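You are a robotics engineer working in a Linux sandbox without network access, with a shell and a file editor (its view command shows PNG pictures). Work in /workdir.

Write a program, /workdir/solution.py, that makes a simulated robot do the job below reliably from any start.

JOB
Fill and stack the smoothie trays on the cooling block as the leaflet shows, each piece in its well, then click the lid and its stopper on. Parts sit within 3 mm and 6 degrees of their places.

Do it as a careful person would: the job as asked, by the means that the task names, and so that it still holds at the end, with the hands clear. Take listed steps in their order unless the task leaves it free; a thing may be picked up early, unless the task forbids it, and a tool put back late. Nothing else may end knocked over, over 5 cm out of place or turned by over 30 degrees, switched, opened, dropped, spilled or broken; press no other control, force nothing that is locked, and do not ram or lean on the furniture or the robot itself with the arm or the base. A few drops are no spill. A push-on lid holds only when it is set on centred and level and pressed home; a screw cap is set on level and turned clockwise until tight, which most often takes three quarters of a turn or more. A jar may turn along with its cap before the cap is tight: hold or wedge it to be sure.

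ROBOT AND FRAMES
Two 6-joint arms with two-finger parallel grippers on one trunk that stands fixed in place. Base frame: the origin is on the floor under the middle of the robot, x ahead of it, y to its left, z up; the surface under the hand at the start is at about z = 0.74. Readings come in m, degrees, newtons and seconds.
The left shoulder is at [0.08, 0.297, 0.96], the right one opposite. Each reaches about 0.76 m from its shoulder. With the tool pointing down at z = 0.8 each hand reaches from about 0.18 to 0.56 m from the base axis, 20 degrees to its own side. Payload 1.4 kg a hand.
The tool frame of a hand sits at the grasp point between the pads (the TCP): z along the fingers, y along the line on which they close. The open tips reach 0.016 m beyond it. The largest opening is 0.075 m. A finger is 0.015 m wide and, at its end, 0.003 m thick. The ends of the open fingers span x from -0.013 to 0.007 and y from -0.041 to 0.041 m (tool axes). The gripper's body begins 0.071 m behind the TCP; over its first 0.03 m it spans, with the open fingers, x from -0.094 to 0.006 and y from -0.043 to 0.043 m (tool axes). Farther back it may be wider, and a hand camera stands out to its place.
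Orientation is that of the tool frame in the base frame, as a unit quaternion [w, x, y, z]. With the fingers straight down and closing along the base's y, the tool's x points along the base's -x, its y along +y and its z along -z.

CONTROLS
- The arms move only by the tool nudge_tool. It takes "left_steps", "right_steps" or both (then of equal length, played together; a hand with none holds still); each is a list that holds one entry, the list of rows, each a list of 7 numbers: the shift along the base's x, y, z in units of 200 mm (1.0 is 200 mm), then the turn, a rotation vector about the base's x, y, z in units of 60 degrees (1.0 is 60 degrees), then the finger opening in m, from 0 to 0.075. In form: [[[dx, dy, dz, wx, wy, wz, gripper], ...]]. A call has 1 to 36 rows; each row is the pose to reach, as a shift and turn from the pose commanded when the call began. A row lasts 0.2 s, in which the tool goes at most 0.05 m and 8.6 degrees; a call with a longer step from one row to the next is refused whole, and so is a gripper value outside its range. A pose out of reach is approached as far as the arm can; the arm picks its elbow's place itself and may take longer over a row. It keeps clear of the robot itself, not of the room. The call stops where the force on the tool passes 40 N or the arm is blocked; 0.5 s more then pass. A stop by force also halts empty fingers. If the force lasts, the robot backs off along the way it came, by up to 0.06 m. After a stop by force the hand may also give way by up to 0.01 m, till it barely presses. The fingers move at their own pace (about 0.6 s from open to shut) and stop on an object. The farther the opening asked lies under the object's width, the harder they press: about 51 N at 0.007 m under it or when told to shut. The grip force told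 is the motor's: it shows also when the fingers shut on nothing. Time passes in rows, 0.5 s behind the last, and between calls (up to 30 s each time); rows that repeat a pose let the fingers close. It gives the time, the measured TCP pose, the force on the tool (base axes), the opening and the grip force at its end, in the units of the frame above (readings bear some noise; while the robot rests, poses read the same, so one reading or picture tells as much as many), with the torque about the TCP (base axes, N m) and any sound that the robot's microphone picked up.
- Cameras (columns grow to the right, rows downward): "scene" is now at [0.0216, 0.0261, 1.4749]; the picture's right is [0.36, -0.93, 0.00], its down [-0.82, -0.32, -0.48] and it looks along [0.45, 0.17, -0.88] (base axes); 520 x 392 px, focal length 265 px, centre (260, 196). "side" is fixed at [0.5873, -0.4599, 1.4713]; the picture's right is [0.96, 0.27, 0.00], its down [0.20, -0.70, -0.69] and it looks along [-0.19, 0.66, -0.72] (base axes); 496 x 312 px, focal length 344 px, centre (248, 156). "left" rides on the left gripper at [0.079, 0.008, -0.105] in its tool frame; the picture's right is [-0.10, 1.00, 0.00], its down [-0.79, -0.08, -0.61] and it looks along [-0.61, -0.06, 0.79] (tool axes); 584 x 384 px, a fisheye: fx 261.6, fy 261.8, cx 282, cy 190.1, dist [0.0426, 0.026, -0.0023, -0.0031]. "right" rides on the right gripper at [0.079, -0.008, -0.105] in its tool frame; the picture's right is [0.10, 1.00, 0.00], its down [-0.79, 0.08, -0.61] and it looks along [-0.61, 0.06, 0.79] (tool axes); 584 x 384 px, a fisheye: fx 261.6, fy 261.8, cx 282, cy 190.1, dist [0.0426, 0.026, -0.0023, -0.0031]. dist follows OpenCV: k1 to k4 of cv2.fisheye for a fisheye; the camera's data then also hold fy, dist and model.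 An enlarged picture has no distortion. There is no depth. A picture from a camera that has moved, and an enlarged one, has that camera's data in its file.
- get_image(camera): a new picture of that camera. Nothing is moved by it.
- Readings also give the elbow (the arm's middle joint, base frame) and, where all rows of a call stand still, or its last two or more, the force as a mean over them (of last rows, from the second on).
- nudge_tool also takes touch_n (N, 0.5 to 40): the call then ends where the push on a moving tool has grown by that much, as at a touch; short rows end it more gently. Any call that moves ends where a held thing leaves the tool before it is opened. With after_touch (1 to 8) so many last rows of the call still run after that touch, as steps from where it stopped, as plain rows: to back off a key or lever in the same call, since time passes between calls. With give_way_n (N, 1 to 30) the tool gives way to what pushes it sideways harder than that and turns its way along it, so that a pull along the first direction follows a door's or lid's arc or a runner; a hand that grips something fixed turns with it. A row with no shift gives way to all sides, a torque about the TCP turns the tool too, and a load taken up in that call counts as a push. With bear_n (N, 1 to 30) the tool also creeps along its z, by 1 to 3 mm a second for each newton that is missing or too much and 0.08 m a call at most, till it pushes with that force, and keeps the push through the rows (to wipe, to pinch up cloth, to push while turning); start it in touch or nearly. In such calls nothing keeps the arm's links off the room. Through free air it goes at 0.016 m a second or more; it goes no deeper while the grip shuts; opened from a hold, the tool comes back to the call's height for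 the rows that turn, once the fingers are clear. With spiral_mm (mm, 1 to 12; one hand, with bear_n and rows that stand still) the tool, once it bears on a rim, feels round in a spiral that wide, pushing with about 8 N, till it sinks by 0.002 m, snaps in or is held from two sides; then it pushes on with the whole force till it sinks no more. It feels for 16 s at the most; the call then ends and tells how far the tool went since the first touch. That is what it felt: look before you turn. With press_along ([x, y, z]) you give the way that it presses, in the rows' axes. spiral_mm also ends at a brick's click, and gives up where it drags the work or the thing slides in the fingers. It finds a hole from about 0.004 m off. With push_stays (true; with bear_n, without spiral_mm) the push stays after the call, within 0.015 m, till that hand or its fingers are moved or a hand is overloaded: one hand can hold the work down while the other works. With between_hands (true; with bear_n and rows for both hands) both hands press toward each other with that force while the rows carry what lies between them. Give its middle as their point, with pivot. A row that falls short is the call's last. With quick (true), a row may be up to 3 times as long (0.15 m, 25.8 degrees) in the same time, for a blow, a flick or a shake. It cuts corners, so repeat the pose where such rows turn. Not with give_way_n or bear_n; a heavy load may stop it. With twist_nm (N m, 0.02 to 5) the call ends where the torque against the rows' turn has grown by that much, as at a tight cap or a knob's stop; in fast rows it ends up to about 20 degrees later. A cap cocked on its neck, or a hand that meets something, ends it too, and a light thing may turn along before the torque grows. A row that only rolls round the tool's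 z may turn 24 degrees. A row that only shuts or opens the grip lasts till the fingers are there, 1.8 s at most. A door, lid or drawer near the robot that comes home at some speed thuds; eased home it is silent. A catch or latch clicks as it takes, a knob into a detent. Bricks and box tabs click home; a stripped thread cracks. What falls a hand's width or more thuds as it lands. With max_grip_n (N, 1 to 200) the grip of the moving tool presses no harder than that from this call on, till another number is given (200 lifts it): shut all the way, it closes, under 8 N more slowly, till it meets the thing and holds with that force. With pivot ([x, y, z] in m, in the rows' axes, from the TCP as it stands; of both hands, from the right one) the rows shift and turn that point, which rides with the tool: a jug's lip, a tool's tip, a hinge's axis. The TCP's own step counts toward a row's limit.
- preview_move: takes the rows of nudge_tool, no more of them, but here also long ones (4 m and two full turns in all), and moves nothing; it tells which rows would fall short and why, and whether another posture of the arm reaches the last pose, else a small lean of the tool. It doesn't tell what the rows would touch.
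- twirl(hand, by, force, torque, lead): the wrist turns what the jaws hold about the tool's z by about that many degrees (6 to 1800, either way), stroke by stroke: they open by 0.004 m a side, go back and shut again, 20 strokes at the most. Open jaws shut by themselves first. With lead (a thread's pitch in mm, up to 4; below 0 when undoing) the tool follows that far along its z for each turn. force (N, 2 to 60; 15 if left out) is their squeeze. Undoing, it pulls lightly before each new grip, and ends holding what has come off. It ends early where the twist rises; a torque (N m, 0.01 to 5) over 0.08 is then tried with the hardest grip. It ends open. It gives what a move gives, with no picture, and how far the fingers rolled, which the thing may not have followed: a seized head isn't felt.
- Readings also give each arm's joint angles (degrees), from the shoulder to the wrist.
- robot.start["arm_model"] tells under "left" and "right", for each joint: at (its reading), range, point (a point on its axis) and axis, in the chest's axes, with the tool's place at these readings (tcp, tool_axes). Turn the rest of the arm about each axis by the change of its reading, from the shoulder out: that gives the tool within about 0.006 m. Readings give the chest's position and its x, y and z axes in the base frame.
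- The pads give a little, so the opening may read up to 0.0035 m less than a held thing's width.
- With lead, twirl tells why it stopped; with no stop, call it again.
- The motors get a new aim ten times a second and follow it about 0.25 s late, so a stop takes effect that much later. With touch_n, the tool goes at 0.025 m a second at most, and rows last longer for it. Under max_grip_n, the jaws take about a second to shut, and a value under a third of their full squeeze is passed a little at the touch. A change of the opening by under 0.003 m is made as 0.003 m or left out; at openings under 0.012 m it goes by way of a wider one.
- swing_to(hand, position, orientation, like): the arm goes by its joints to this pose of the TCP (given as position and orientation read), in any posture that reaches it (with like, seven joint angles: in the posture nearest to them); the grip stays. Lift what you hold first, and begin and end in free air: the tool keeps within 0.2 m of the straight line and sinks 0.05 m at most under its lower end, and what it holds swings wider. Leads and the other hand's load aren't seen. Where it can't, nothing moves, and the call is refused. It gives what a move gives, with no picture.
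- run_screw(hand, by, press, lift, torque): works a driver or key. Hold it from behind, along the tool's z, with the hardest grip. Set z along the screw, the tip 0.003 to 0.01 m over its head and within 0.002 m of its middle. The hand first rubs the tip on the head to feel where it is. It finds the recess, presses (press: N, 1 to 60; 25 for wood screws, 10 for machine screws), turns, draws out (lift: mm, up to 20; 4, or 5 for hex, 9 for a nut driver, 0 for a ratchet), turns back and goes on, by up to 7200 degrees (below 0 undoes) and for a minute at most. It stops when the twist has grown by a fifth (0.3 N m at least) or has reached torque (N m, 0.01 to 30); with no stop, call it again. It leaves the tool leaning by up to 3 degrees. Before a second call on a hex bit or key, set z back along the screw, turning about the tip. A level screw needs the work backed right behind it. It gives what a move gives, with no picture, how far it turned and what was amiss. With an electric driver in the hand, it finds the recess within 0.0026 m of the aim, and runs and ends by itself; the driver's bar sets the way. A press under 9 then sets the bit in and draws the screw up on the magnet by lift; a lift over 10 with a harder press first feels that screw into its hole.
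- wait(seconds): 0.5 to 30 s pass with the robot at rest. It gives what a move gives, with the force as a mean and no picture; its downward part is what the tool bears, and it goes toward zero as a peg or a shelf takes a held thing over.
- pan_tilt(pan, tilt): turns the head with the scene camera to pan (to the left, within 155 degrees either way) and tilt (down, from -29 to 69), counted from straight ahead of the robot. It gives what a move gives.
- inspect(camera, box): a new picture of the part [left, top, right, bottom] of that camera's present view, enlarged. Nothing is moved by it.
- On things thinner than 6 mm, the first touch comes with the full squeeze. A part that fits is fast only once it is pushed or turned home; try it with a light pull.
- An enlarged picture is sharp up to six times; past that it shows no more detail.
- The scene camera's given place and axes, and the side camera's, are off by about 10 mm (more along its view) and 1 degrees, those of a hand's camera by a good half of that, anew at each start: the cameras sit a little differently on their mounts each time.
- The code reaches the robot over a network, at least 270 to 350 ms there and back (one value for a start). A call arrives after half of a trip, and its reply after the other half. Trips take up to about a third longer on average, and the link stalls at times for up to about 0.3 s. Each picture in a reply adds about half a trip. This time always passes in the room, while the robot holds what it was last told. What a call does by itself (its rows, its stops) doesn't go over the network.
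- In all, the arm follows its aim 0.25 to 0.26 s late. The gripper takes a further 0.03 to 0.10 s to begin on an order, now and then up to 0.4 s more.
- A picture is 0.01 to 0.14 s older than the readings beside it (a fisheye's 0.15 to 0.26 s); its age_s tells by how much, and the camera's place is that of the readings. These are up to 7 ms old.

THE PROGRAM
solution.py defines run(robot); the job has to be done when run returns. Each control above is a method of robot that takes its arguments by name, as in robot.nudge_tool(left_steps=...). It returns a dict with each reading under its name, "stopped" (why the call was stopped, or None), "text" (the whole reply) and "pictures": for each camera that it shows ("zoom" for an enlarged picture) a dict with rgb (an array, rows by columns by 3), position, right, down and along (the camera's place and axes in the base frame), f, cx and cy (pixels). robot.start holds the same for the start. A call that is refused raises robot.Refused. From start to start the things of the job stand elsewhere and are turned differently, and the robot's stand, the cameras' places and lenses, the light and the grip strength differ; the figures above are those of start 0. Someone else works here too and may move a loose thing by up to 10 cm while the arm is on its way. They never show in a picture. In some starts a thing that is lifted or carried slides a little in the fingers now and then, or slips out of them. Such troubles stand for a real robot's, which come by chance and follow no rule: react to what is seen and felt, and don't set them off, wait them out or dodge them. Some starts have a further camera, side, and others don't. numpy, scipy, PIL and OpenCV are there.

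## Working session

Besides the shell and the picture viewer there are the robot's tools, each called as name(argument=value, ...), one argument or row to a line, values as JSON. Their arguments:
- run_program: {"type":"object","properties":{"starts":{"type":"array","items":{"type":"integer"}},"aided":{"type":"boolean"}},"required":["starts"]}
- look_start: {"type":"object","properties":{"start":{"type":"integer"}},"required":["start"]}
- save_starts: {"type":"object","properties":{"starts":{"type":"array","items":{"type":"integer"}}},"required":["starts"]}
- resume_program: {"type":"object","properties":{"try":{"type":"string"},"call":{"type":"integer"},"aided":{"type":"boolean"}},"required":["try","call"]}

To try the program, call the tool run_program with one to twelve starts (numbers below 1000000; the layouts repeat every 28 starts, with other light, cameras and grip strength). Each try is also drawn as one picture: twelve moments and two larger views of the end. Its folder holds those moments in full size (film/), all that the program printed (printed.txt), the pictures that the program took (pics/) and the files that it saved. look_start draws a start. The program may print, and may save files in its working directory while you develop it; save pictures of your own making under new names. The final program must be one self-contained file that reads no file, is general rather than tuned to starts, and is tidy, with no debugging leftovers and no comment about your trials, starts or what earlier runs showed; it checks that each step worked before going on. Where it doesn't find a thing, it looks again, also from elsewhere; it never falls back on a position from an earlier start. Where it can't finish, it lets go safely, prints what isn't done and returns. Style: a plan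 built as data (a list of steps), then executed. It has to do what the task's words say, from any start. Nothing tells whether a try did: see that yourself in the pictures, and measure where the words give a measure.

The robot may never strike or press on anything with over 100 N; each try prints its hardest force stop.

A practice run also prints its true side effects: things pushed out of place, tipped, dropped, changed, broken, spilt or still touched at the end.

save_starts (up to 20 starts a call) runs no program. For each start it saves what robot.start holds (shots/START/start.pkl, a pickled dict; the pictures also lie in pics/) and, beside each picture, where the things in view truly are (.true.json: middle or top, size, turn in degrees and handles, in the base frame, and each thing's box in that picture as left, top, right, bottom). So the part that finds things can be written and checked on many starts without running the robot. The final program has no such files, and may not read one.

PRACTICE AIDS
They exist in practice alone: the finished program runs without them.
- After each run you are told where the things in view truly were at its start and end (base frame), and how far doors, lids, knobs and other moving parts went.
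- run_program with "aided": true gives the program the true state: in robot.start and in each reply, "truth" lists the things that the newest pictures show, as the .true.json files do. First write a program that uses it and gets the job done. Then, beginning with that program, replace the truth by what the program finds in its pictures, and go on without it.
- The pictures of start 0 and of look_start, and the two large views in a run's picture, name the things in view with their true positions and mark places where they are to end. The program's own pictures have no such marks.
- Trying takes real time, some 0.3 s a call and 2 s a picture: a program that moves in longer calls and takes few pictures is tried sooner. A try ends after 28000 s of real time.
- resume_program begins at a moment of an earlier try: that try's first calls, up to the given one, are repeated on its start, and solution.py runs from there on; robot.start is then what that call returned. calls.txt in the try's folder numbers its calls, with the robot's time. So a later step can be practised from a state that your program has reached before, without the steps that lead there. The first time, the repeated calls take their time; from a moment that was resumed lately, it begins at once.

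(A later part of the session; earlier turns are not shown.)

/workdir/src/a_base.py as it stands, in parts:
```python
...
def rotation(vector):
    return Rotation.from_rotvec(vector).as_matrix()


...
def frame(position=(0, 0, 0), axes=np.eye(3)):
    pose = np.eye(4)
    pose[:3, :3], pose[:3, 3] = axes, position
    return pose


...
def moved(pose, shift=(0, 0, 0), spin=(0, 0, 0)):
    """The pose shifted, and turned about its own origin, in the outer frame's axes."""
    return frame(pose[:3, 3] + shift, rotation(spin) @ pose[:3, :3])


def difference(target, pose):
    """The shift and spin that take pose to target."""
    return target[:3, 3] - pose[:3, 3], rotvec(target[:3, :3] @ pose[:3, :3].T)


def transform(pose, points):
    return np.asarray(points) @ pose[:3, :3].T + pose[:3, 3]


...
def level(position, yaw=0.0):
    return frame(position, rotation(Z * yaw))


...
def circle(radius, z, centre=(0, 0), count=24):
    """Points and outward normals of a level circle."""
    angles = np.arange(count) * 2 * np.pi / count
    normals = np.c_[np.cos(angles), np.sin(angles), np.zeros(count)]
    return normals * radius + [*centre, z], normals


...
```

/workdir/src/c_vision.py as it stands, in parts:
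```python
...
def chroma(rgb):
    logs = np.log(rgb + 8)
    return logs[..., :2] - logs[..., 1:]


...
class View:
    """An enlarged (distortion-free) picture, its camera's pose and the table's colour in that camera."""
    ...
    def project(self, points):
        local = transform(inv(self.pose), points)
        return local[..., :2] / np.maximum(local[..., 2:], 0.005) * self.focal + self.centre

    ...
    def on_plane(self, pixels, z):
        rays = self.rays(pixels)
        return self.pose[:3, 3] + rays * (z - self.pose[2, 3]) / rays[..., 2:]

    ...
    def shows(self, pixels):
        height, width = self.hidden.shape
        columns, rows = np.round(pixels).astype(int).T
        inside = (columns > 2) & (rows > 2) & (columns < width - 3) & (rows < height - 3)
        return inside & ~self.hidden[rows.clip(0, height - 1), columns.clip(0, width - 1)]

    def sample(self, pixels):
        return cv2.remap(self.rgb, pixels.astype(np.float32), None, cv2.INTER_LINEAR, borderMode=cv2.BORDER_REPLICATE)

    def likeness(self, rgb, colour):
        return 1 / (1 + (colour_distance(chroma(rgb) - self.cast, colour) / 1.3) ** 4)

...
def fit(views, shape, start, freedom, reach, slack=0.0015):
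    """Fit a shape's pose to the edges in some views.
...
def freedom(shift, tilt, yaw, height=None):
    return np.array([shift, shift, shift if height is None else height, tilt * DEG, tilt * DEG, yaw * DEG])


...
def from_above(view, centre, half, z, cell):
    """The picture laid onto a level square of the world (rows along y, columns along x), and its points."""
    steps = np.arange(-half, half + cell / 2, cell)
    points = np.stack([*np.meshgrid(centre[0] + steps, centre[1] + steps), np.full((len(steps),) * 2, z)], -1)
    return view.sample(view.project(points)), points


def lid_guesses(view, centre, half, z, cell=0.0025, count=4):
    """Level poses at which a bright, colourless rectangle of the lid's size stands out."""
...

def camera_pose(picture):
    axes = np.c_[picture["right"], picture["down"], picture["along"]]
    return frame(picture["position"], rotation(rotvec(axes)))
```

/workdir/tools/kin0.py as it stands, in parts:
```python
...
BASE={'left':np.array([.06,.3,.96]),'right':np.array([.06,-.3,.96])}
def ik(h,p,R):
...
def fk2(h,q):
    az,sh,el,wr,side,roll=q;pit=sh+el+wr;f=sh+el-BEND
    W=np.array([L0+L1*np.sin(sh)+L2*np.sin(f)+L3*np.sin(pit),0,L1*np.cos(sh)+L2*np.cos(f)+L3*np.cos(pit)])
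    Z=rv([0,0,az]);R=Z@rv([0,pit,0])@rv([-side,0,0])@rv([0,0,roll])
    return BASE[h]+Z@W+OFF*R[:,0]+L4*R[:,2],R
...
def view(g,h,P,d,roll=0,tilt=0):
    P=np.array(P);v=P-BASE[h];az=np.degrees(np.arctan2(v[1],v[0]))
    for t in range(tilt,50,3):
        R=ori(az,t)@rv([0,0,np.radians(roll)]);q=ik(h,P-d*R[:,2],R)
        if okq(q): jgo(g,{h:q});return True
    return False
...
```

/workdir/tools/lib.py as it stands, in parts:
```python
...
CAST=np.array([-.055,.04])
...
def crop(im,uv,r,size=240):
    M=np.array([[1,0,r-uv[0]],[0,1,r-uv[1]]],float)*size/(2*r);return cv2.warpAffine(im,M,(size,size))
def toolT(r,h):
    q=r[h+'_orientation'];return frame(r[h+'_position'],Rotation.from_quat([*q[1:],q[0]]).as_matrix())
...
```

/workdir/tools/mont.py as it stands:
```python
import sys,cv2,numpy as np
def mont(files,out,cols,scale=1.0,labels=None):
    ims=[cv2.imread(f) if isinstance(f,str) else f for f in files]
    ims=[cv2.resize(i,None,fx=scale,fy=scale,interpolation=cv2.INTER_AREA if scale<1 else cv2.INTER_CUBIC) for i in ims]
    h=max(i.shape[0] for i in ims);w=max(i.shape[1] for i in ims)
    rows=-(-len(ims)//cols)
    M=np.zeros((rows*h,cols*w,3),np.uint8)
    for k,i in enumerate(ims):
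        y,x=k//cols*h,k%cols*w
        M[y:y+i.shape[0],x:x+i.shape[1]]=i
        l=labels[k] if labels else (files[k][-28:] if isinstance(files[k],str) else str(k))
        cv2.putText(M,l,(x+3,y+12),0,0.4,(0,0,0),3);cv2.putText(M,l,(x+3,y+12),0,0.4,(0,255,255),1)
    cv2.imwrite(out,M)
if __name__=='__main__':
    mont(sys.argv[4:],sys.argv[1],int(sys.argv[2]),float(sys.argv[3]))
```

run_program(
  starts=[3,4,6,9,13],
  aided=true,
)

```text
start 3: the program ran to its end; ended at 297 s after 165 calls; force stops 0; side effects: none; picture: runs/008_start3/film.png
truly, at the start (base frame, m): cooling block middle [0.449, 0.176, 0.755], turned 176.0 degrees; yellow freezer tray middle [0.564, 0.562, 0.768], turned 164.0 degrees; banana round middle [0.382, -0.136, 0.76], turned 10.0 degrees; banana round middle [0.272, -0.096, 0.755], turned 158.0 degrees; banana round middle [0.382, -0.021, 0.76], turned 11.0 degrees; large date middle [0.434, -0.08, 0.758], turned -8.0 degrees; large date middle [0.435, -0.023, 0.758], turned 0.0 degrees; green freezer tray middle [0.49, 0.382, 0.768], turned 0.0 degrees; banana round middle [0.382, 0.032, 0.76], turned 11.0 degrees; dried apricot middle [0.327, -0.08, 0.758], turned -10.0 degrees; banana round middle [0.297, -0.184, 0.76], turned -11.0 degrees; brazil nut middle [0.435, -0.19, 0.758], turned -1.0 degrees; brazil nut middle [0.436, -0.138, 0.758], turned 1.0 degrees; pink freezer tray middle [0.325, 0.633, 0.768], turned -81.0 degrees; dried apricot middle [0.324, -0.024, 0.758], turned -18.0 degrees; banana round middle [0.326, -0.134, 0.76], turned -11.0 degrees
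truly, at the end (base frame, m): cooling block middle [0.449, 0.176, 0.755], turned 176.0 degrees; yellow freezer tray middle [0.564, 0.562, 0.768], turned 164.0 degrees; banana round middle [0.389, -0.162, 0.76], turned 19.0 degrees; banana round middle [0.272, -0.096, 0.755], turned 158.0 degrees; banana round middle [0.382, -0.021, 0.76], turned 11.0 degrees; large date middle [0.434, -0.08, 0.758], turned -8.0 degrees; large date middle [0.435, -0.023, 0.758], turned 0.0 degrees; green freezer tray middle [0.47, 0.34, 0.768], turned 16.0 degrees; banana round middle [0.382, 0.032, 0.76], turned 11.0 degrees; dried apricot middle [0.327, -0.08, 0.758], turned -10.0 degrees; banana round middle [0.297, -0.184, 0.76], turned -11.0 degrees; brazil nut middle [0.435, -0.19, 0.758], turned -1.0 degrees; brazil nut middle [0.436, -0.138, 0.758], turned 1.0 degrees; pink freezer tray middle [0.325, 0.633, 0.768], turned -81.0 degrees; dried apricot middle [0.324, -0.024, 0.758], turned -18.0 degrees; banana round middle [0.326, -0.134, 0.76], turned -11.0 degrees
[-41.  -6. 144. -66. -23.  29.]
[-31.   3. 138. -71. -33. -65.]
[-44.   8. 147. -83. -20. 120.]

start 4: the program ran to its end; ended at 294 s after 165 calls; force stops 0; side effects: none; picture: runs/008_start4/film.png
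truly, at the start (base frame, m): cooling block middle [0.511, 0.139, 0.755], turned -29.0 degrees; yellow freezer tray middle [0.619, 0.513, 0.768], turned 74.0 degrees; banana round middle [0.432, -0.187, 0.76], turned 10.0 degrees; banana round middle [0.429, -0.129, 0.76], turned 13.0 degrees; banana round middle [0.432, -0.072, 0.76], turned 11.0 degrees; large date middle [0.484, -0.13, 0.758], turned -8.0 degrees; large date middle [0.485, -0.073, 0.758], turned 0.0 degrees; green freezer tray middle [0.54, 0.332, 0.768], turned 0.0 degrees; banana round middle [0.432, -0.018, 0.76], turned 11.0 degrees; dried apricot middle [0.377, -0.131, 0.758], turned -10.0 degrees; banana round middle [0.325, -0.254, 0.755], turned -100.0 degrees; brazil nut middle [0.485, -0.24, 0.758], turned -1.0 degrees; brazil nut middle [0.539, -0.249, 0.758], turned 44.0 degrees; pink freezer tray middle [0.377, 0.515, 0.768], turned -99.0 degrees; dried apricot middle [0.355, -0.068, 0.758], turned 161.0 degrees; banana round middle [0.489, -0.182, 0.76], turned -96.0 degrees
truly, at the end (base frame, m): cooling block middle [0.511, 0.139, 0.755], turned -29.0 degrees; yellow freezer tray middle [0.619, 0.513, 0.768], turned 74.0 degrees; banana round middle [0.432, -0.187, 0.76], turned 10.0 degrees; banana round middle [0.429, -0.129, 0.76], turned 13.0 degrees; banana round middle [0.403, -0.091, 0.76], turned -11.0 degrees; large date middle [0.484, -0.13, 0.758], turned -8.0 degrees; large date middle [0.485, -0.073, 0.758], turned 0.0 degrees; green freezer tray middle [0.54, 0.332, 0.768], turned 0.0 degrees; banana round middle [0.432, -0.018, 0.76], turned 11.0 degrees; dried apricot middle [0.377, -0.131, 0.758], turned -10.0 degrees; banana round middle [0.325, -0.254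, 0.755], turned -100.0 degrees; brazil nut middle [0.485, -0.24, 0.758], turned -1.0 degrees; brazil nut middle [0.539, -0.249, 0.758], turned 44.0 degrees; pink freezer tray middle [0.377, 0.515, 0.768], turned -99.0 degrees; dried apricot middle [0.355, -0.068, 0.758], turned 161.0 degrees; banana round middle [0.488, -0.183, 0.76], turned -95.0 degrees
[-41.  -6. 144. -66. -23.  29.]
[-31.   3. 138. -71. -33. -65.]
[-44.   8. 147. -83. -20. 120.]

start 6: the program ran to its end; ended at 302 s after 165 calls; force stops 0; side effects: none; picture: runs/008_start6/film.png
truly, at the start (base frame, m): cooling block middle [0.339, 0.123, 0.755], turned -170.0 degrees; yellow freezer tray middle [0.453, 0.503, 0.768], turned -90.0 degrees; banana round middle [0.332, -0.187, 0.76], turned 10.0 degrees; banana round middle [0.421, -0.257, 0.76], turned -120.0 degrees; banana round middle [0.332, -0.072, 0.76], turned 11.0 degrees; large date middle [0.278, -0.05, 0.758], turned 160.0 degrees; large date middle [0.38, -0.103, 0.758], turned -79.0 degrees; green freezer tray middle [0.417, 0.315, 0.768], turned 0.0 degrees; banana round middle [0.332, -0.018, 0.76], turned 11.0 degrees; dried apricot middle [0.277, -0.131, 0.758], turned -10.0 degrees; banana round middle [0.276, -0.24, 0.76], turned -16.0 degrees; brazil nut middle [0.332, -0.26, 0.758], turned 116.0 degrees; brazil nut middle [0.386, -0.188, 0.758], turned 1.0 degrees; pink freezer tray middle [0.293, 0.504, 0.768], turned -90.0 degrees; dried apricot middle [0.222, -0.105, 0.751], turned 56.0 degrees; banana round middle [0.276, -0.184, 0.76], turned -11.0 degrees
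truly, at the end (base frame, m): cooling block middle [0.339, 0.123, 0.755], turned -170.0 degrees; yellow freezer tray middle [0.453, 0.503, 0.768], turned -90.0 degrees; banana round middle [0.332, -0.187, 0.76], turned 10.0 degrees; banana round middle [0.421, -0.257, 0.76], turned -120.0 degrees; banana round middle [0.335, -0.086, 0.76], turned 18.0 degrees; large date middle [0.273, -0.052, 0.758], turned 144.0 degrees; large date middle [0.38, -0.103, 0.758], turned -79.0 degrees; green freezer tray middle [0.34, 0.307, 0.768], turned 0.0 degrees; banana round middle [0.307, -0.063, 0.76], turned 24.0 degrees; dried apricot middle [0.277, -0.131, 0.758], turned -10.0 degrees; banana round middle [0.276, -0.24, 0.76], turned -16.0 degrees; brazil nut middle [0.332, -0.26, 0.758], turned 116.0 degrees; brazil nut middle [0.386, -0.188, 0.758], turned 1.0 degrees; pink freezer tray middle [0.293, 0.504, 0.768], turned -90.0 degrees; dried apricot middle [0.222, -0.105, 0.751], turned 56.0 degrees; banana round middle [0.276, -0.184, 0.76], turned -11.0 degrees
[-41.  -6. 144. -66. -23.  29.]
[-31.   3. 138. -71. -33. -65.]
[-44.   8. 147. -83. -20. 120.]

start 9: the program ran to its end; ended at 295 s after 165 calls; force stops 0; side effects: none; picture: runs/008_start9/film.png
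truly, at the start (base frame, m): cooling block middle [0.553, 0.241, 0.755], turned -97.0 degrees; yellow freezer tray middle [0.575, 0.62, 0.768], turned -90.0 degrees; banana round middle [0.432, -0.087, 0.76], turned 10.0 degrees; banana round middle [0.429, -0.029, 0.76], turned 13.0 degrees; banana round middle [0.384, 0.131, 0.75], turned -9.0 degrees; large date middle [0.484, -0.03, 0.758], turned -8.0 degrees; large date middle [0.485, 0.027, 0.758], turned 0.0 degrees; green freezer tray middle [0.54, 0.432, 0.768], turned 0.0 degrees; banana round middle [0.432, 0.082, 0.76], turned 11.0 degrees; dried apricot middle [0.409, 0.02, 0.758], turned 174.0 degrees; banana round middle [0.336, -0.143, 0.76], turned -4.0 degrees; brazil nut middle [0.516, -0.141, 0.758], turned -146.0 degrees; brazil nut middle [0.486, -0.088, 0.758], turned 1.0 degrees; pink freezer tray middle [0.415, 0.62, 0.768], turned -90.0 degrees; dried apricot middle [0.345, 0.03, 0.758], turned -142.0 degrees; banana round middle [0.376, -0.084, 0.76], turned -11.0 degrees
truly, at the end (base frame, m): cooling block middle [0.554, 0.247, 0.755], turned -95.0 degrees; yellow freezer tray middle [0.575, 0.62, 0.768], turned -90.0 degrees; banana round middle [0.432, -0.035, 0.76], turned 5.0 degrees; banana round middle [0.435, 0.023, 0.76], turned 9.0 degrees; banana round middle [0.393, 0.186, 0.75], turned 7.0 degrees; large date middle [0.489, 0.017, 0.758], turned -13.0 degrees; large date middle [0.495, 0.074, 0.758], turned -5.0 degrees; green freezer tray middle [0.54, 0.432, 0.768], turned 0.0 degrees; banana round middle [0.448, 0.128, 0.76], turned 13.0 degrees; dried apricot middle [0.426, 0.073, 0.758], turned 169.0 degrees; banana round middle [0.307, -0.08, 0.755], turned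 -163.0 degrees; brazil nut middle [0.512, -0.096, 0.758], turned -151.0 degrees; brazil nut middle [0.486, -0.041, 0.758], turned -4.0 degrees; pink freezer tray middle [0.415, 0.62, 0.768], turned -90.0 degrees; dried apricot middle [0.356, 0.089, 0.758], turned -147.0 degrees; banana round middle [0.377, -0.027, 0.76], turned -15.0 degrees
[-41.  -6. 144. -66. -23.  29.]
[-31.   3. 138. -71. -33. -65.]
[-44.   8. 147. -83. -20. 120.]

start 13: the program ran to its end; ended at 294 s after 165 calls; force stops 0; side effects: none; picture: runs/008_start13/film.png
truly, at the start (base frame, m): cooling block middle [0.515, 0.194, 0.755], turned -88.0 degrees; yellow freezer tray middle [0.575, 0.57, 0.768], turned -90.0 degrees; banana round middle [0.432, -0.137, 0.76], turned 10.0 degrees; banana round middle [0.429, -0.079, 0.76], turned 13.0 degrees; banana round middle [0.432, -0.022, 0.76], turned 11.0 degrees; large date middle [0.484, -0.08, 0.758], turned -8.0 degrees; large date middle [0.485, -0.023, 0.758], turned 0.0 degrees; green freezer tray middle [0.54, 0.382, 0.768], turned 0.0 degrees; banana round middle [0.482, 0.043, 0.76], turned 69.0 degrees; dried apricot middle [0.377, -0.081, 0.758], turned -10.0 degrees; banana round middle [0.371, -0.21, 0.76], turned 165.0 degrees; brazil nut middle [0.529, -0.182, 0.758], turned -139.0 degrees; brazil nut middle [0.486, -0.138, 0.758], turned 1.0 degrees; pink freezer tray middle [0.415, 0.57, 0.768], turned -90.0 degrees; dried apricot middle [0.558, 0.032, 0.758], turned -2.0 degrees; banana round middle [0.337, -0.151, 0.76], turned 29.0 degrees
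truly, at the end (base frame, m): cooling block middle [0.515, 0.194, 0.755], turned -88.0 degrees; yellow freezer tray middle [0.575, 0.57, 0.768], turned -90.0 degrees; banana round middle [0.432, -0.137, 0.76], turned 10.0 degrees; banana round middle [0.429, -0.079, 0.76], turned 13.0 degrees; banana round middle [0.432, -0.022, 0.76], turned 11.0 degrees; large date middle [0.488, -0.108, 0.758], turned 74.0 degrees; large date middle [0.504, -0.031, 0.758], turned 28.0 degrees; green freezer tray middle [0.54, 0.382, 0.768], turned 0.0 degrees; banana round middle [0.477, 0.062, 0.76], turned 79.0 degrees; dried apricot middle [0.377, -0.081, 0.758], turned -10.0 degrees; banana round middle [0.371, -0.21, 0.76], turned 165.0 degrees; brazil nut middle [0.529, -0.182, 0.758], turned -139.0 degrees; brazil nut middle [0.482, -0.151, 0.758], turned 14.0 degrees; pink freezer tray middle [0.437, 0.549, 0.768], turned -90.0 degrees; dried apricot middle [0.558, 0.032, 0.758], turned -2.0 degrees; banana round middle [0.337, -0.151, 0.76], turned 29.0 degrees
[-41.  -6. 144. -66. -23.  29.]
[-31.   3. 138. -71. -33. -65.]
[-44.   8. 147. -83. -20. 120.]
```

```bash
cd /workdir && tools/r <<'E'
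from lib import *
for s in (3,4,6,9,13):
    log=pickle.load(open(f'runs/008_start{s}/log.pkl','rb'))
    print(s,'lowest tcp',[(h,sorted((round(r[h+'_position'][2],3),r['time_s']) for n,k,r,c in log if 'left_position' in r)[:2]) for h in('left','right')])
    known=None
    for n,k,r,c in log:
        if 'left_position' in r:last=r
        if n=='get_image' and known is None: known=[np.array(t['centre']) for t in r['truth']]
        elif known and 'truth' in r:
            new=[t for t in r['truth'] if min(norm(np.array(t['centre'])-p) for p in known)>.008]
            if new: print('   t',last['time_s'],'L',np.round(last['left_position'],2),'R',np.round(last['right_position'],2),[(t['name'][:8],t['centre'][:2]) for t in new][:3],len(new))
            known+=[np.array(t['centre']) for t in new]
    if s==4: mont([r['pictures']['zoom']['rgb'][...,::-1] for n,k,r,c in log if r.get('what')=='hand'],'v/a.png',2,1.3)
E
```

```text
3 lowest tcp [('left', [(0.787, 44.1), (0.802, 58.0)]), ('right', [(0.792, 191.7), (0.801, 215.6)])]
   t 93.0 L [0.43 0.26 0.81] R [ 0.01 -0.55  0.98] [('green fr', [0.472, 0.352])] 1
   t 94.5 L [0.42 0.21 0.83] R [ 0.01 -0.55  0.98] [('green fr', [0.47, 0.34])] 1
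   t 191.7 L [-0.02  0.54  0.97] R [ 0.4  -0.12  0.79] [('banana r', [0.389, -0.162])] 1
4 lowest tcp [('left', [(0.782, 47.8), (0.791, 131.4)]), ('right', [(0.78, 219.1), (0.782, 248.3)])]
   t 47.8 L [ 0.45 -0.12  0.78] R [ 0.02 -0.55  0.98] [('banana r', [0.407, -0.09])] 1
6 lowest tcp [('left', [(0.789, 45.5), (0.814, 59.8)]), ('right', [(0.776, 234.0), (0.78, 274.2)])]
   t 45.5 L [ 0.33 -0.08  0.79] R [ 0.02 -0.55  0.98] [('green fr', [0.34, 0.307]), ('banana r', [0.307, -0.06])] 2
   t 274.2 L [-0.03  0.54  0.98] R [ 0.37 -0.13  0.78] [('banana r', [0.335, -0.086])] 1
9 lowest tcp [('left', [(0.773, 43.1), (0.804, 90.8)]), ('right', [(0.768, 222.9), (0.77, 168.0)])]
   t 168.0 L [-0.03  0.53  0.97] R [ 0.47 -0.05  0.77] [('banana r', [0.435, 0.023]), ('banana r', [0.393, 0.186]), ('large da', [0.489, 0.017])] 11
   t 169.8 L [-0.03  0.53  0.97] R [ 0.52 -0.03  0.8 ] [('banana r', [0.307, -0.08])] 1
13 lowest tcp [('left', [(0.784, 80.0), (0.791, 45.5)]), ('right', [(0.779, 169.5), (0.781, 194.6)])]
   t 47.3 L [ 0.53 -0.05  0.83] R [ 0.02 -0.55  0.98] [('large da', [0.495, -0.016])] 1
   t 80.0 L [ 0.47 -0.05  0.78] R [ 0.02 -0.55  0.98] [('pink fre', [0.437, 0.549])] 1
   t 169.5 L [-0.03  0.54  0.97] R [ 0.47 -0.18  0.78] [('brazil n', [0.482, -0.158])] 1
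   t 196.5 L [-0.03  0.54  0.97] R [ 0.53 -0.07  0.83] [('large da', [0.481, -0.072])] 1
   t 226.0 L [-0.03  0.54  0.97] R [ 0.5  -0.14  0.78] [('large da', [0.488, -0.108]), ('large da', [0.504, -0.031])] 2
   t 257.6 L [-0.03  0.54  0.97] R [0.53 0.09 0.8 ] [('banana r', [0.48, 0.058])] 1
```

View /workdir/v/a.png

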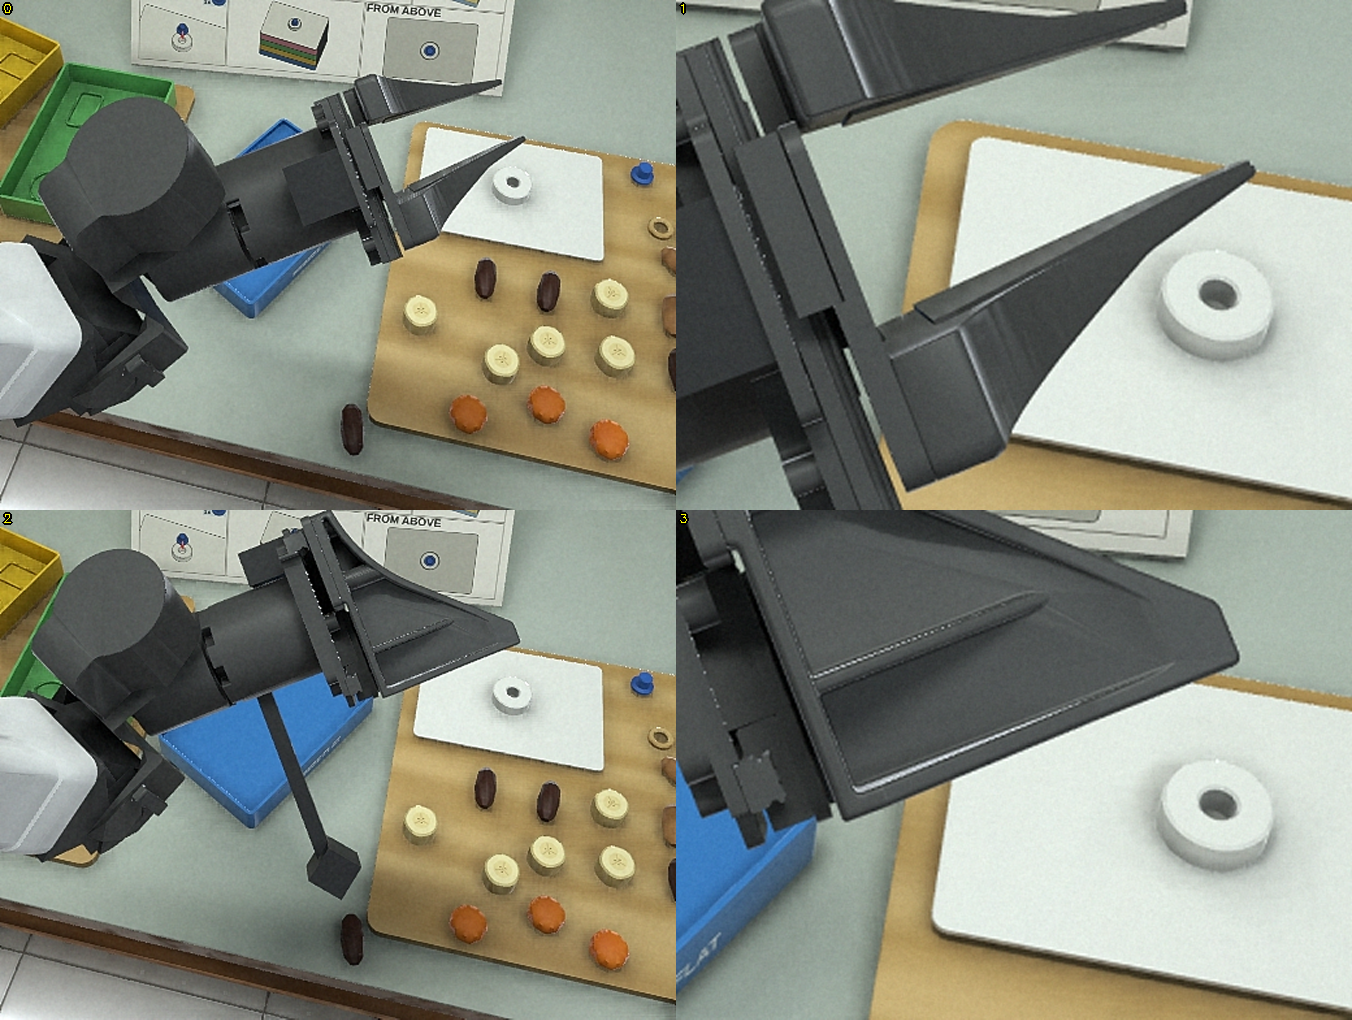

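```bash
cd /workdir && cat >> src/c_vision.py <<'E'
E
tools/r <<'E'
s=open('src/c_vision.py').read()
s=s.replace('def camera_pose(picture):','''def commonest_tone(tones):
    """The densest spot among colourless tones."""
    tone = np.median(tones[norm(tones - [-0.04, 0.04], axis=1) < 0.2], axis=0)
    for width in np.geomspace(0.08, 0.02, 12):
        tone = np.average(tones, 0, np.exp(-0.5 * (norm(tones - tone, axis=1) / width) ** 2) + 1e-12)
    return tone


def cast_like(view, overview):
    """The table's colour in one camera, from the places that a camera of known cast sees too."""
    height, width = view.hidden.shape
    pixels = np.mgrid[4:width:8, 4:height:8].reshape(2, -1).T
    pixels = pixels[view.shows(pixels)]
    others = overview.project(view.on_plane(pixels, BOARD_Z))
    here, there = view.sample(pixels[None])[0], overview.sample(others[None])[0]
    plain = overview.shows(others) & (overview.likeness(there, "grey") > 0.5) & (here.max(1) < 250)
    return overview.cast + commonest_tone(chroma(here[plain]) - chroma(there[plain]) + [-0.04, 0.04]) - [-0.04, 0.04]


def camera_pose(picture):''')
s=s.replace('''def commonest_tone(tones):
    """The densest spot among colourless tones."""
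    tone = np.median(tones[norm(tones - [-0.04, 0.04], axis=1) < 0.2], axis=0)
    for width in np.geomspace(0.08, 0.02, 12):''','''def commonest_tone(tones, tone):
    """The densest spot among the tones around the given one."""
    for width in np.geomspace(0.08, 0.02, 16):''').replace('chroma(there[plain]) + [-0.04, 0.04]) - [-0.04, 0.04]','chroma(there[plain]), np.zeros(2))')
open('src/c_vision.py','w').write(s)
E
cat > tools/t2.py <<'E'
from lib import *
import kin0
NM={'cooling':'block','yellow':'yellow tray','green':'green tray','pink':'pink tray','lid':'lid'}
out={}
for s in (3,4,6,9,13):
    log=pickle.load(open(f'runs/008_start{s}/log.pkl','rb'));ov=None;obs=[];TT={};casts={};line='';sc={}
    for n,kw,r,c in log:
        if 'left_position' in r:last=r
        for t in r.get('truth',[]):
            if t['size'][0]>.1:TT[NM[t['name'].split()[0]]]=level((*t['centre'][:2],t['foot_top_z'][1]),t['yaw']*DEG)
        if n!='inspect':continue
        p=r['pictures']['zoom'];h=kw['camera']
        if ov is None:
            ov=View(p,camera_pose(p),CAST);ov.cast=casts['scene']=commonest_tone(chroma(from_above(ov,(.55,.1),.3,.74,.01)[0]).reshape(-1,2),CAST)
            TT['lid']=lid_guesses(ov,(.48,-.03),.36,.757)[0]
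        if r.get('what') not in NM:continue
        k=NM[r['what']];C=camera_pose(p)
        if h!='scene':
            Tt=toolT(last,h);q=kin0.ik(h,Tt[:3,3],Tt[:3,:3]);C=moved(Tt,(0,0,0),rotation(Z*q[0])@Y*4*DEG)@inv(Tt)@C
        v=View(p,C,casts.get(h))
        if h not in casts: casts[h]=v.cast=cast_like(v,ov)
        f=fit([v],SHAPES[k],TT[k],freedom(.02,4,5),.03)
        if f.support<.6:f=max([fit([v],SHAPES[k],moved(TT[k],d),freedom(.02,4,5),.03) for d in circle(.025,0,count=5)[0]],key=lambda f:f.support)
        line+=' %d'%(f.support*10)
        if h=='scene':sc[k]=(f,TT[k])
        elif f.support>.55:
            A=np.kron(np.eye(2),C[:3,:3].T)
            obs.append(dict(h=h,k=k,M=inv(C)@f.pose,cov=A@f.covariance@A.T,q=q,qc=kin0.ik(h,*c[h][:2]),mount=inv(Tt)@camera_pose(p),T=TT[k],t=last['time_s'],p=p,cast=casts[h]))
    print(s,line,casts);out[s]=(obs,sc)
pickle.dump(out,open('/tmp/obs2.pkl','wb'))
E
tools/r tools/t2.py
```

```text
3  8 8 8 7 8 7 7 7 7 8 7 7 7 7 6 8 7 7 6 7 7 7 7 7 7 7 7 6 7 7 5 7 8 7 6 6 6 8 6 6 7 6 6 8 6 5 8 7 6 {'scene': array([-0.1 , -0.05]), 'left': array([-0.07, -0.02]), 'right': array([-0.06, -0.  ])}
4  8 8 8 8 7 8 7 7 7 8 7 8 7 6 8 8 8 7 7 6 7 8 7 6 6 8 6 7 8 7 7 8 7 7 8 7 7 7 7 7 7 8 7 8 7 5 6 7 7 {'scene': array([-0.07,  0.07]), 'left': array([0.  , 0.08]), 'right': array([-0.02,  0.09])}
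6  8 7 8 8 7 8 7 7 6 7 6 8 6 7 7 6 8 7 7 7 7 6 7 7 6 7 7 7 7 8 7 7 7 6 6 7 8 6 8 7 7 6 7 7 8 7 7 7 7 {'scene': array([-0.04,  0.02]), 'left': array([0.01, 0.05]), 'right': array([-0.03,  0.04])}
9  8 8 8 8 7 8 7 7 7 7 9 8 7 6 6 8 7 8 6 7 7 7 7 7 6 8 7 8 7 7 7 7 8 7 8 7 7 7 7 7 7 7 7 7 7 7 7 7 7 {'scene': array([-0.07,  0.03]), 'left': array([-0.07,  0.05]), 'right': array([-0.08,  0.04])}
13  9 8 8 8 7 7 8 7 7 8 8 7 8 7 7 8 7 7 7 8 8 7 9 7 8 8 7 8 6 8 7 7 8 7 7 8 7 8 8 6 7 7 7 8 6 7 7 8 7 {'scene': array([-0.02,  0.08]), 'left': array([-0.01,  0.08]), 'right': array([-0.01,  0.09])}
```

```bash
cd /workdir && cat > tools/t3.py <<'E'
from lib import *
import kin0
D=pickle.load(open('/tmp/obs2.pkl','rb'))
def feats(q):
    az,sh,el,wr,sd,ro=q;p,R=kin0.fk2('left',np.r_[0,q[1:]]);pit=sh+el+wr
    lev=.074*np.sin(pit)+.05*R[0,2]
    return np.sin(sh),np.sin(sh+el-kin0.BEND),lev/.124,np.sin(sd)*-np.cos(pit)
G={'off':[2*DEG]*6,'base':[.02]*3,'mount':[.006]*3+[.02]*3,'shflex':[3*DEG]*2,'elflex':[3*DEG],'wrflex':[2*DEG]*2,'hand':[1*DEG]*2,'tilt':[DEG]*2,'lash':[.5*DEG]*6,'gain':[.02]*6,'glash':[DEG]*2}
def model(P,o):
    q=o['q'].copy();a,b,c,d=feats(q);g=lambda k:P.get(k,np.zeros(len(G[k])))
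    q=q+g('off')+g('lash')*np.tanh((o['qc']-q)/(.2*DEG))+g('gain')*(q-np.radians([0,30,90,50,0,0]))
    q[1]+=g('shflex')@[a,b]+g('hand')[0]*c;q[2]+=g('elflex')[0]*b+g('hand')[1]*c;q[3]+=g('wrflex')[0]*c+g('glash')[0]*np.tanh(c/.05);q[4]+=-g('wrflex')[1]*d-g('glash')[1]*np.tanh(d/.05)
    p,R=kin0.fk2(o['h'],q);B=frame(kin0.BASE[o['h']])
    return moved(B,g('base'),[*g('tilt'),0])@inv(B)@frame(p,R)@moved(o['mount'],g('mount')[:3],g('mount')[3:])
def solve(obs,use,show=False):
    ids={}
    for o in obs:o['id']=ids.setdefault((o['k'],*o['T'][:2,3].round(3)),len(ids))
    sig=np.concatenate([G[k] for k in use]+[[.02,.02,.003,.002,.002,.05] if k[0]=='lid' else [.0004,.0004,.0003,.002,.002,.006] for k in ids])
    def un(x):
        x=x*sig;P={};i=0
        for k in use:P[k]=x[i:i+len(G[k])];i+=len(G[k])
        return P,x[i:].reshape(-1,6)
    def err(x):
        P,O=un(x);return np.array([np.concatenate(difference(model(P,o)@o['M'],moved(o['T'],O[o['id'],:3],O[o['id'],3:]))) for o in obs])
    w=np.r_[[.0005]*3,[.2*DEG]*3]
    r=least_squares(lambda x:np.r_[(err(x)/w).ravel(),x],np.zeros(len(sig)),loss='soft_l1',f_scale=2,max_nfev=15)
    E=err(r.x)*np.r_[[1e3]*3,[1/DEG]*3];P,O=un(r.x)
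    if show:
        print('  ',{k:(v*1e3 if k=='base' else v*np.r_[[1e3]*3,[1/DEG]*3] if k=='mount' else v*100 if k=='gain' else v/DEG).round(1).tolist() for k,v in P.items()},'lidz',[round(O[i,2]+.757,4) for k,i in ids.items() if k[0]=='lid'])
    return np.median(np.abs(E),0)*1.48,E
if __name__=='__main__':
  for use in (['off','base','mount','shflex','elflex','wrflex'],list(G)):
    print(use)
    for s,(obs,sc) in D.items():
        print(s,solve([o for o in obs if o['h']=='left' and o['k']!='lid'],use,True)[0])
E
time tools/r tools/t3.py
```

```text
['off', 'base', 'mount', 'shflex', 'elflex', 'wrflex']
   {'off': [0.4, -0.9, 0.5, 1.1, -0.8, 1.1], 'base': [5.7, -2.6, -3.2], 'mount': [3.9, 1.6, -11.7, -0.4, -0.3, 0.1], 'shflex': [0.7, -0.2], 'elflex': [0.2], 'wrflex': [0.5, 0.8]} lidz []
3 [0.46 1.11 0.53 0.15 0.09 0.27]
   {'off': [-0.4, -0.5, 0.4, -1.1, 1.6, -0.7], 'base': [-0.1, -1.9, -2.6], 'mount': [-2.6, -6.2, -1.8, 0.3, -0.1, 0.3], 'shflex': [0.5, -0.4], 'elflex': [0.3], 'wrflex': [0.5, 0.2]} lidz []
4 [0.44 0.58 0.42 0.18 0.15 0.17]
   {'off': [-0.2, 0.7, -0.2, 1.5, 0.7, 0.5], 'base': [11.2, -0.4, -3.9], 'mount': [0.1, -3.9, -5.3, 0.4, -0.2, 0.6], 'shflex': [0.7, -1.9], 'elflex': [1.0], 'wrflex': [0.7, 0.6]} lidz []
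6 [0.56 0.77 0.41 0.2  0.21 0.31]
   {'off': [0.2, -2.9, 2.0, -4.0, 0.5, -6.7], 'base': [-15.3, 2.5, -6.4], 'mount': [0.8, -5.7, -3.7, 0.8, -0.1, -0.8], 'shflex': [1.5, 0.8], 'elflex': [-1.5], 'wrflex': [0.1, 0.0]} lidz []
9 [0.46 1.72 0.59 0.18 0.16 0.14]
   {'off': [-0.1, -0.4, -0.4, -0.5, 0.4, 0.9], 'base': [2.2, -1.8, -2.8], 'mount': [-5.4, -2.8, 0.1, 0.7, 0.6, 0.5], 'shflex': [0.8, -0.8], 'elflex': [1.5], 'wrflex': [0.9, 0.1]} lidz []
13 [0.52 0.71 0.47 0.18 0.13 0.16]
['off', 'base', 'mount', 'shflex', 'elflex', 'wrflex', 'hand', 'tilt', 'lash', 'gain', 'glash']
   {'off': [0.3, -0.3, 0.1, 1.0, -0.6, 0.8], 'base': [3.1, -2.6, -0.5], 'mount': [4.4, 2.1, -10.0, -0.4, -0.3, 0.1], 'shflex': [-0.4, 0.9], 'elflex': [-0.2], 'wrflex': [0.4, 0.1], 'hand': [-0.2, 0.6], 'tilt': [0.0, -0.7], 'lash': [-0.2, -0.1, -0.0, -0.1, -0.1, -0.1], 'gain': [-0.1, 1.3, 0.2, 0.6, -1.1, 0.0], 'glash': [0.1, -0.0]} lidz []
3 [0.28 0.19 0.18 0.11 0.06 0.06]
   {'off': [-0.4, 0.0, 0.9, -1.4, 1.7, -0.6], 'base': [-1.8, -2.2, -0.9], 'mount': [-2.9, -6.4, -1.3, 0.3, -0.1, 0.3], 'shflex': [-0.7, 0.5], 'elflex': [-0.2], 'wrflex': [-0.1, 0.4], 'hand': [0.5, -0.3], 'tilt': [-0.1, -0.7], 'lash': [-0.1, -0.1, -0.0, -0.0, -0.1, -0.1], 'gain': [0.0, 1.0, -0.5, -0.5, -0.4, -0.0], 'glash': [0.2, -0.0]} lidz []
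4 [0.31 0.44 0.28 0.07 0.09 0.11]
   {'off': [-0.2, -0.3, -0.3, 1.5, 0.6, 0.6], 'base': [9.0, -0.2, -1.4], 'mount': [0.3, -4.1, -2.0, 0.4, -0.3, 0.5], 'shflex': [0.9, 0.1], 'elflex': [0.7], 'wrflex': [0.8, 0.9], 'hand': [0.3, 0.2], 'tilt': [0.0, -0.9], 'lash': [-0.2, -0.1, -0.0, -0.1, -0.1, -0.1], 'gain': [0.2, -0.3, 0.2, 0.2, -0.3, -0.1], 'glash': [0.1, -0.1]} lidz []
6 [0.28 0.37 0.12 0.11 0.13 0.07]
   {'off': [0.3, -0.5, -0.7, -2.8, 1.0, -6.0], 'base': [-20.5, 0.6, -7.4], 'mount': [0.5, -6.5, -1.5, 0.9, -0.2, -1.4], 'shflex': [0.7, 0.8], 'elflex': [-0.7], 'wrflex': [-0.1, -0.1], 'hand': [-0.2, 0.1], 'tilt': [-0.1, -1.2], 'lash': [-0.1, 0.0, -0.0, -0.0, -0.1, -0.0], 'gain': [-0.6, 0.3, 0.2, -0.8, 0.0, -0.0], 'glash': [-0.1, 0.1]} lidz []
9 [1.27 0.94 0.34 0.07 0.09 0.12]
   {'off': [-0.2, 0.1, 0.2, 0.0, 0.7, 1.1], 'base': [-0.5, -1.4, -2.3], 'mount': [-5.6, -2.8, 2.5, 0.7, 0.5, 0.5], 'shflex': [0.2, 0.5], 'elflex': [0.1], 'wrflex': [0.2, -0.5], 'hand': [0.1, -0.0], 'tilt': [-0.1, -1.2], 'lash': [-0.1, -0.1, -0.0, -0.0, -0.1, -0.1], 'gain': [-0.1, 0.1, -0.3, -0.7, -0.8, -0.1], 'glash': [0.1, 0.2]} lidz []
13 [0.21 0.51 0.19 0.05 0.07 0.05]
real	0m26.534s
user	0m26.197s
sys	0m0.237s
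```

```bash
cd /workdir && cat > /tmp/a.py <<'E'
from t3 import *
for s in (3,4,6,9,13):
    obs,sc=D[s]
    log=pickle.load(open(f'runs/008_start{s}/log.pkl','rb'))
    # scene fits vs truth: rigid alignment
    ks=[k for k in sc if k!='lid']
    def e(x):
        W=frame(x[:3],rotation(x[3:]));return np.array([np.concatenate(difference(W@sc[k][0].pose,sc[k][1])) for k in ks])
    r=least_squares(lambda x:(e(x)/np.r_[[.0005]*3,[.3*DEG]*3]).ravel(),np.zeros(6));W=frame(r.x[:3],rotation(r.x[3:]))
    print(s,(e(r.x)*np.r_[[1e3]*3,[1/DEG]*3]).round(1).tolist(),'lid',((W@sc['lid'][0].pose)[2,3]*1e3).round(1))
print(np.sqrt(np.diag(sc['block'][0].covariance))*np.r_[[1e3]*3,[1/DEG]*3])
ims=[]
for s in (4,13):
  log=pickle.load(open(f'runs/008_start{s}/log.pkl','rb'));i=0
  for n,k,r,c in log:
    if 'left_position' in r:last=r
    if r.get('what')=='hand':
        i+=1
        if i%2==0 :continue
        p=r['pictures']['zoom'];v=View(p,camera_pose(p),CAST);Tt=toolT(last,'left')
        a,b=np.meshgrid(np.arange(-.21,.04,.0003),np.arange(-.11,.11,.0003))
        P=np.stack([0*a-.02,b,a],-1) if i==1 else np.stack([b,0*a+np.sign((inv(Tt)@v.pose)[1,3])*.018,a],-1)
        im=(v.sample(v.project(transform(Tt,P)))[...,::-1]*1.4).clip(0,255).astype(np.uint8).copy()
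        for m in range(0,900,100):im[:,m:m+1]=(0,255,255)
        for m in range(67,800,100):im[m:m+1]=(0,255,255)
        ims.append(im)
mont(ims,'v/a.png',2)
E
tools/r /tmp/a.py
```

```text
3 [[-0.4, 0.1, 0.2, 0.0, 0.1, 0.2], [0.0, -0.2, 0.1, 0.0, -0.1, 0.3], [0.3, 0.2, -0.4, 0.0, -0.1, -0.0], [0.0, -0.1, 0.0, -0.0, -0.0, 0.0]] lid 759.2
4 [[0.7, 0.4, -0.3, 0.0, 0.1, -0.3], [-0.4, -0.3, 0.1, -0.1, 0.2, -0.4], [-0.3, -0.3, 0.5, -0.1, 0.1, 0.0], [0.1, 0.2, -0.3, -0.1, 0.1, -0.2]] lid 757.5
6 [[-0.0, -0.4, 0.4, 0.1, 0.3, -0.4], [-0.2, 0.2, 0.3, 0.0, -0.1, -0.2], [0.4, 0.6, -0.5, 0.1, -0.2, -0.2], [-0.1, -0.4, -0.1, 0.1, -0.1, -0.1]] lid 756.3
9 [[0.5, -0.3, -0.2, 0.0, 0.1, -0.5], [-0.0, 0.0, 0.1, -0.0, 0.1, 0.0], [-0.3, -0.1, 0.3, -0.1, -0.0, -0.0], [-0.1, 0.3, -0.2, -0.0, -0.0, -0.0]] lid 757.1
13 [[-0.0, 0.0, -0.2, -0.0, -0.1, 0.4], [0.1, -0.1, 0.1, -0.1, 0.1, -0.0], [-0.0, -0.0, 0.1, -0.1, -0.0, -0.0], [-0.0, 0.1, 0.0, -0.1, -0.0, -0.1]] lid 757.5
[0.49 0.19 0.73 0.18 0.11 0.11]
```

View /workdir/v/a.png

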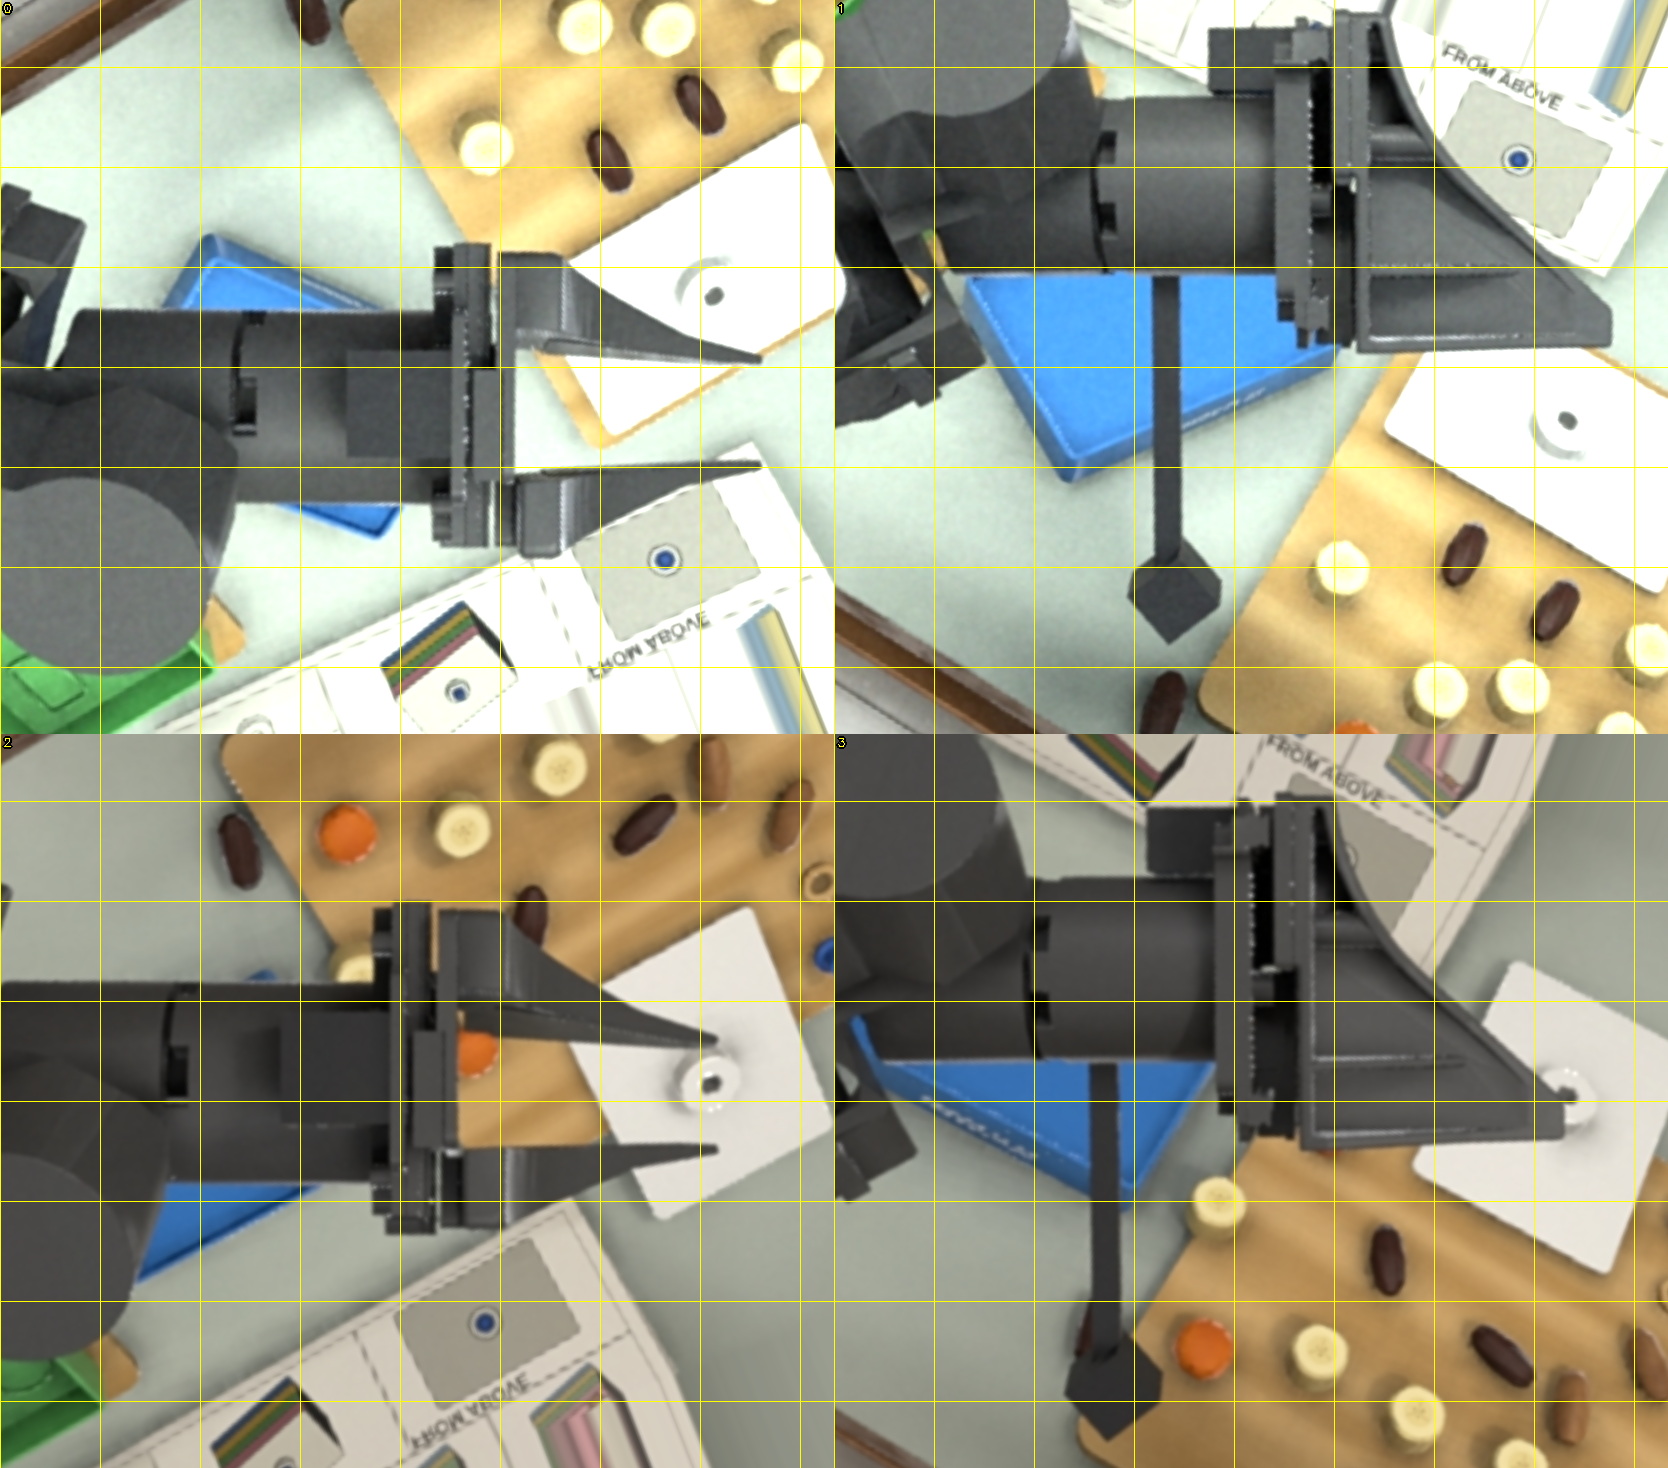

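```bash
cd /workdir
tools/r <<'E'
from lib import *
ims=[]
for s in (3,4,6):
  log=pickle.load(open(f'runs/008_start{s}/log.pkl','rb'))
  for n,k,r,c in log:
    if 'left_position' in r:last=r
    if r.get('what')=='fingers':
        h=k['camera'];p=r['pictures']['zoom'];v=View(p,inv(toolT(last,h))@camera_pose(p),CAST);gap=last[h+'_finger_gap']
        print(gap,end=' ')
        if .02<gap<.03 or gap>.07:
          for sg in(-1,1):ims.append(crop(p['rgb'][...,::-1],v.project(np.array([0.003,sg*gap/2,.008])),75,215))
mont(ims,'v/a.png',8)
E
```

```text
0.05 0.05 0.0251 0.0251 0.0 0.0 0.075 0.075 0.05 0.05 0.025 0.025 0.0 0.0 0.0745 0.0747 0.05 0.05 0.0251 0.0251 0.0 0.0 0.0751 0.0745 
```

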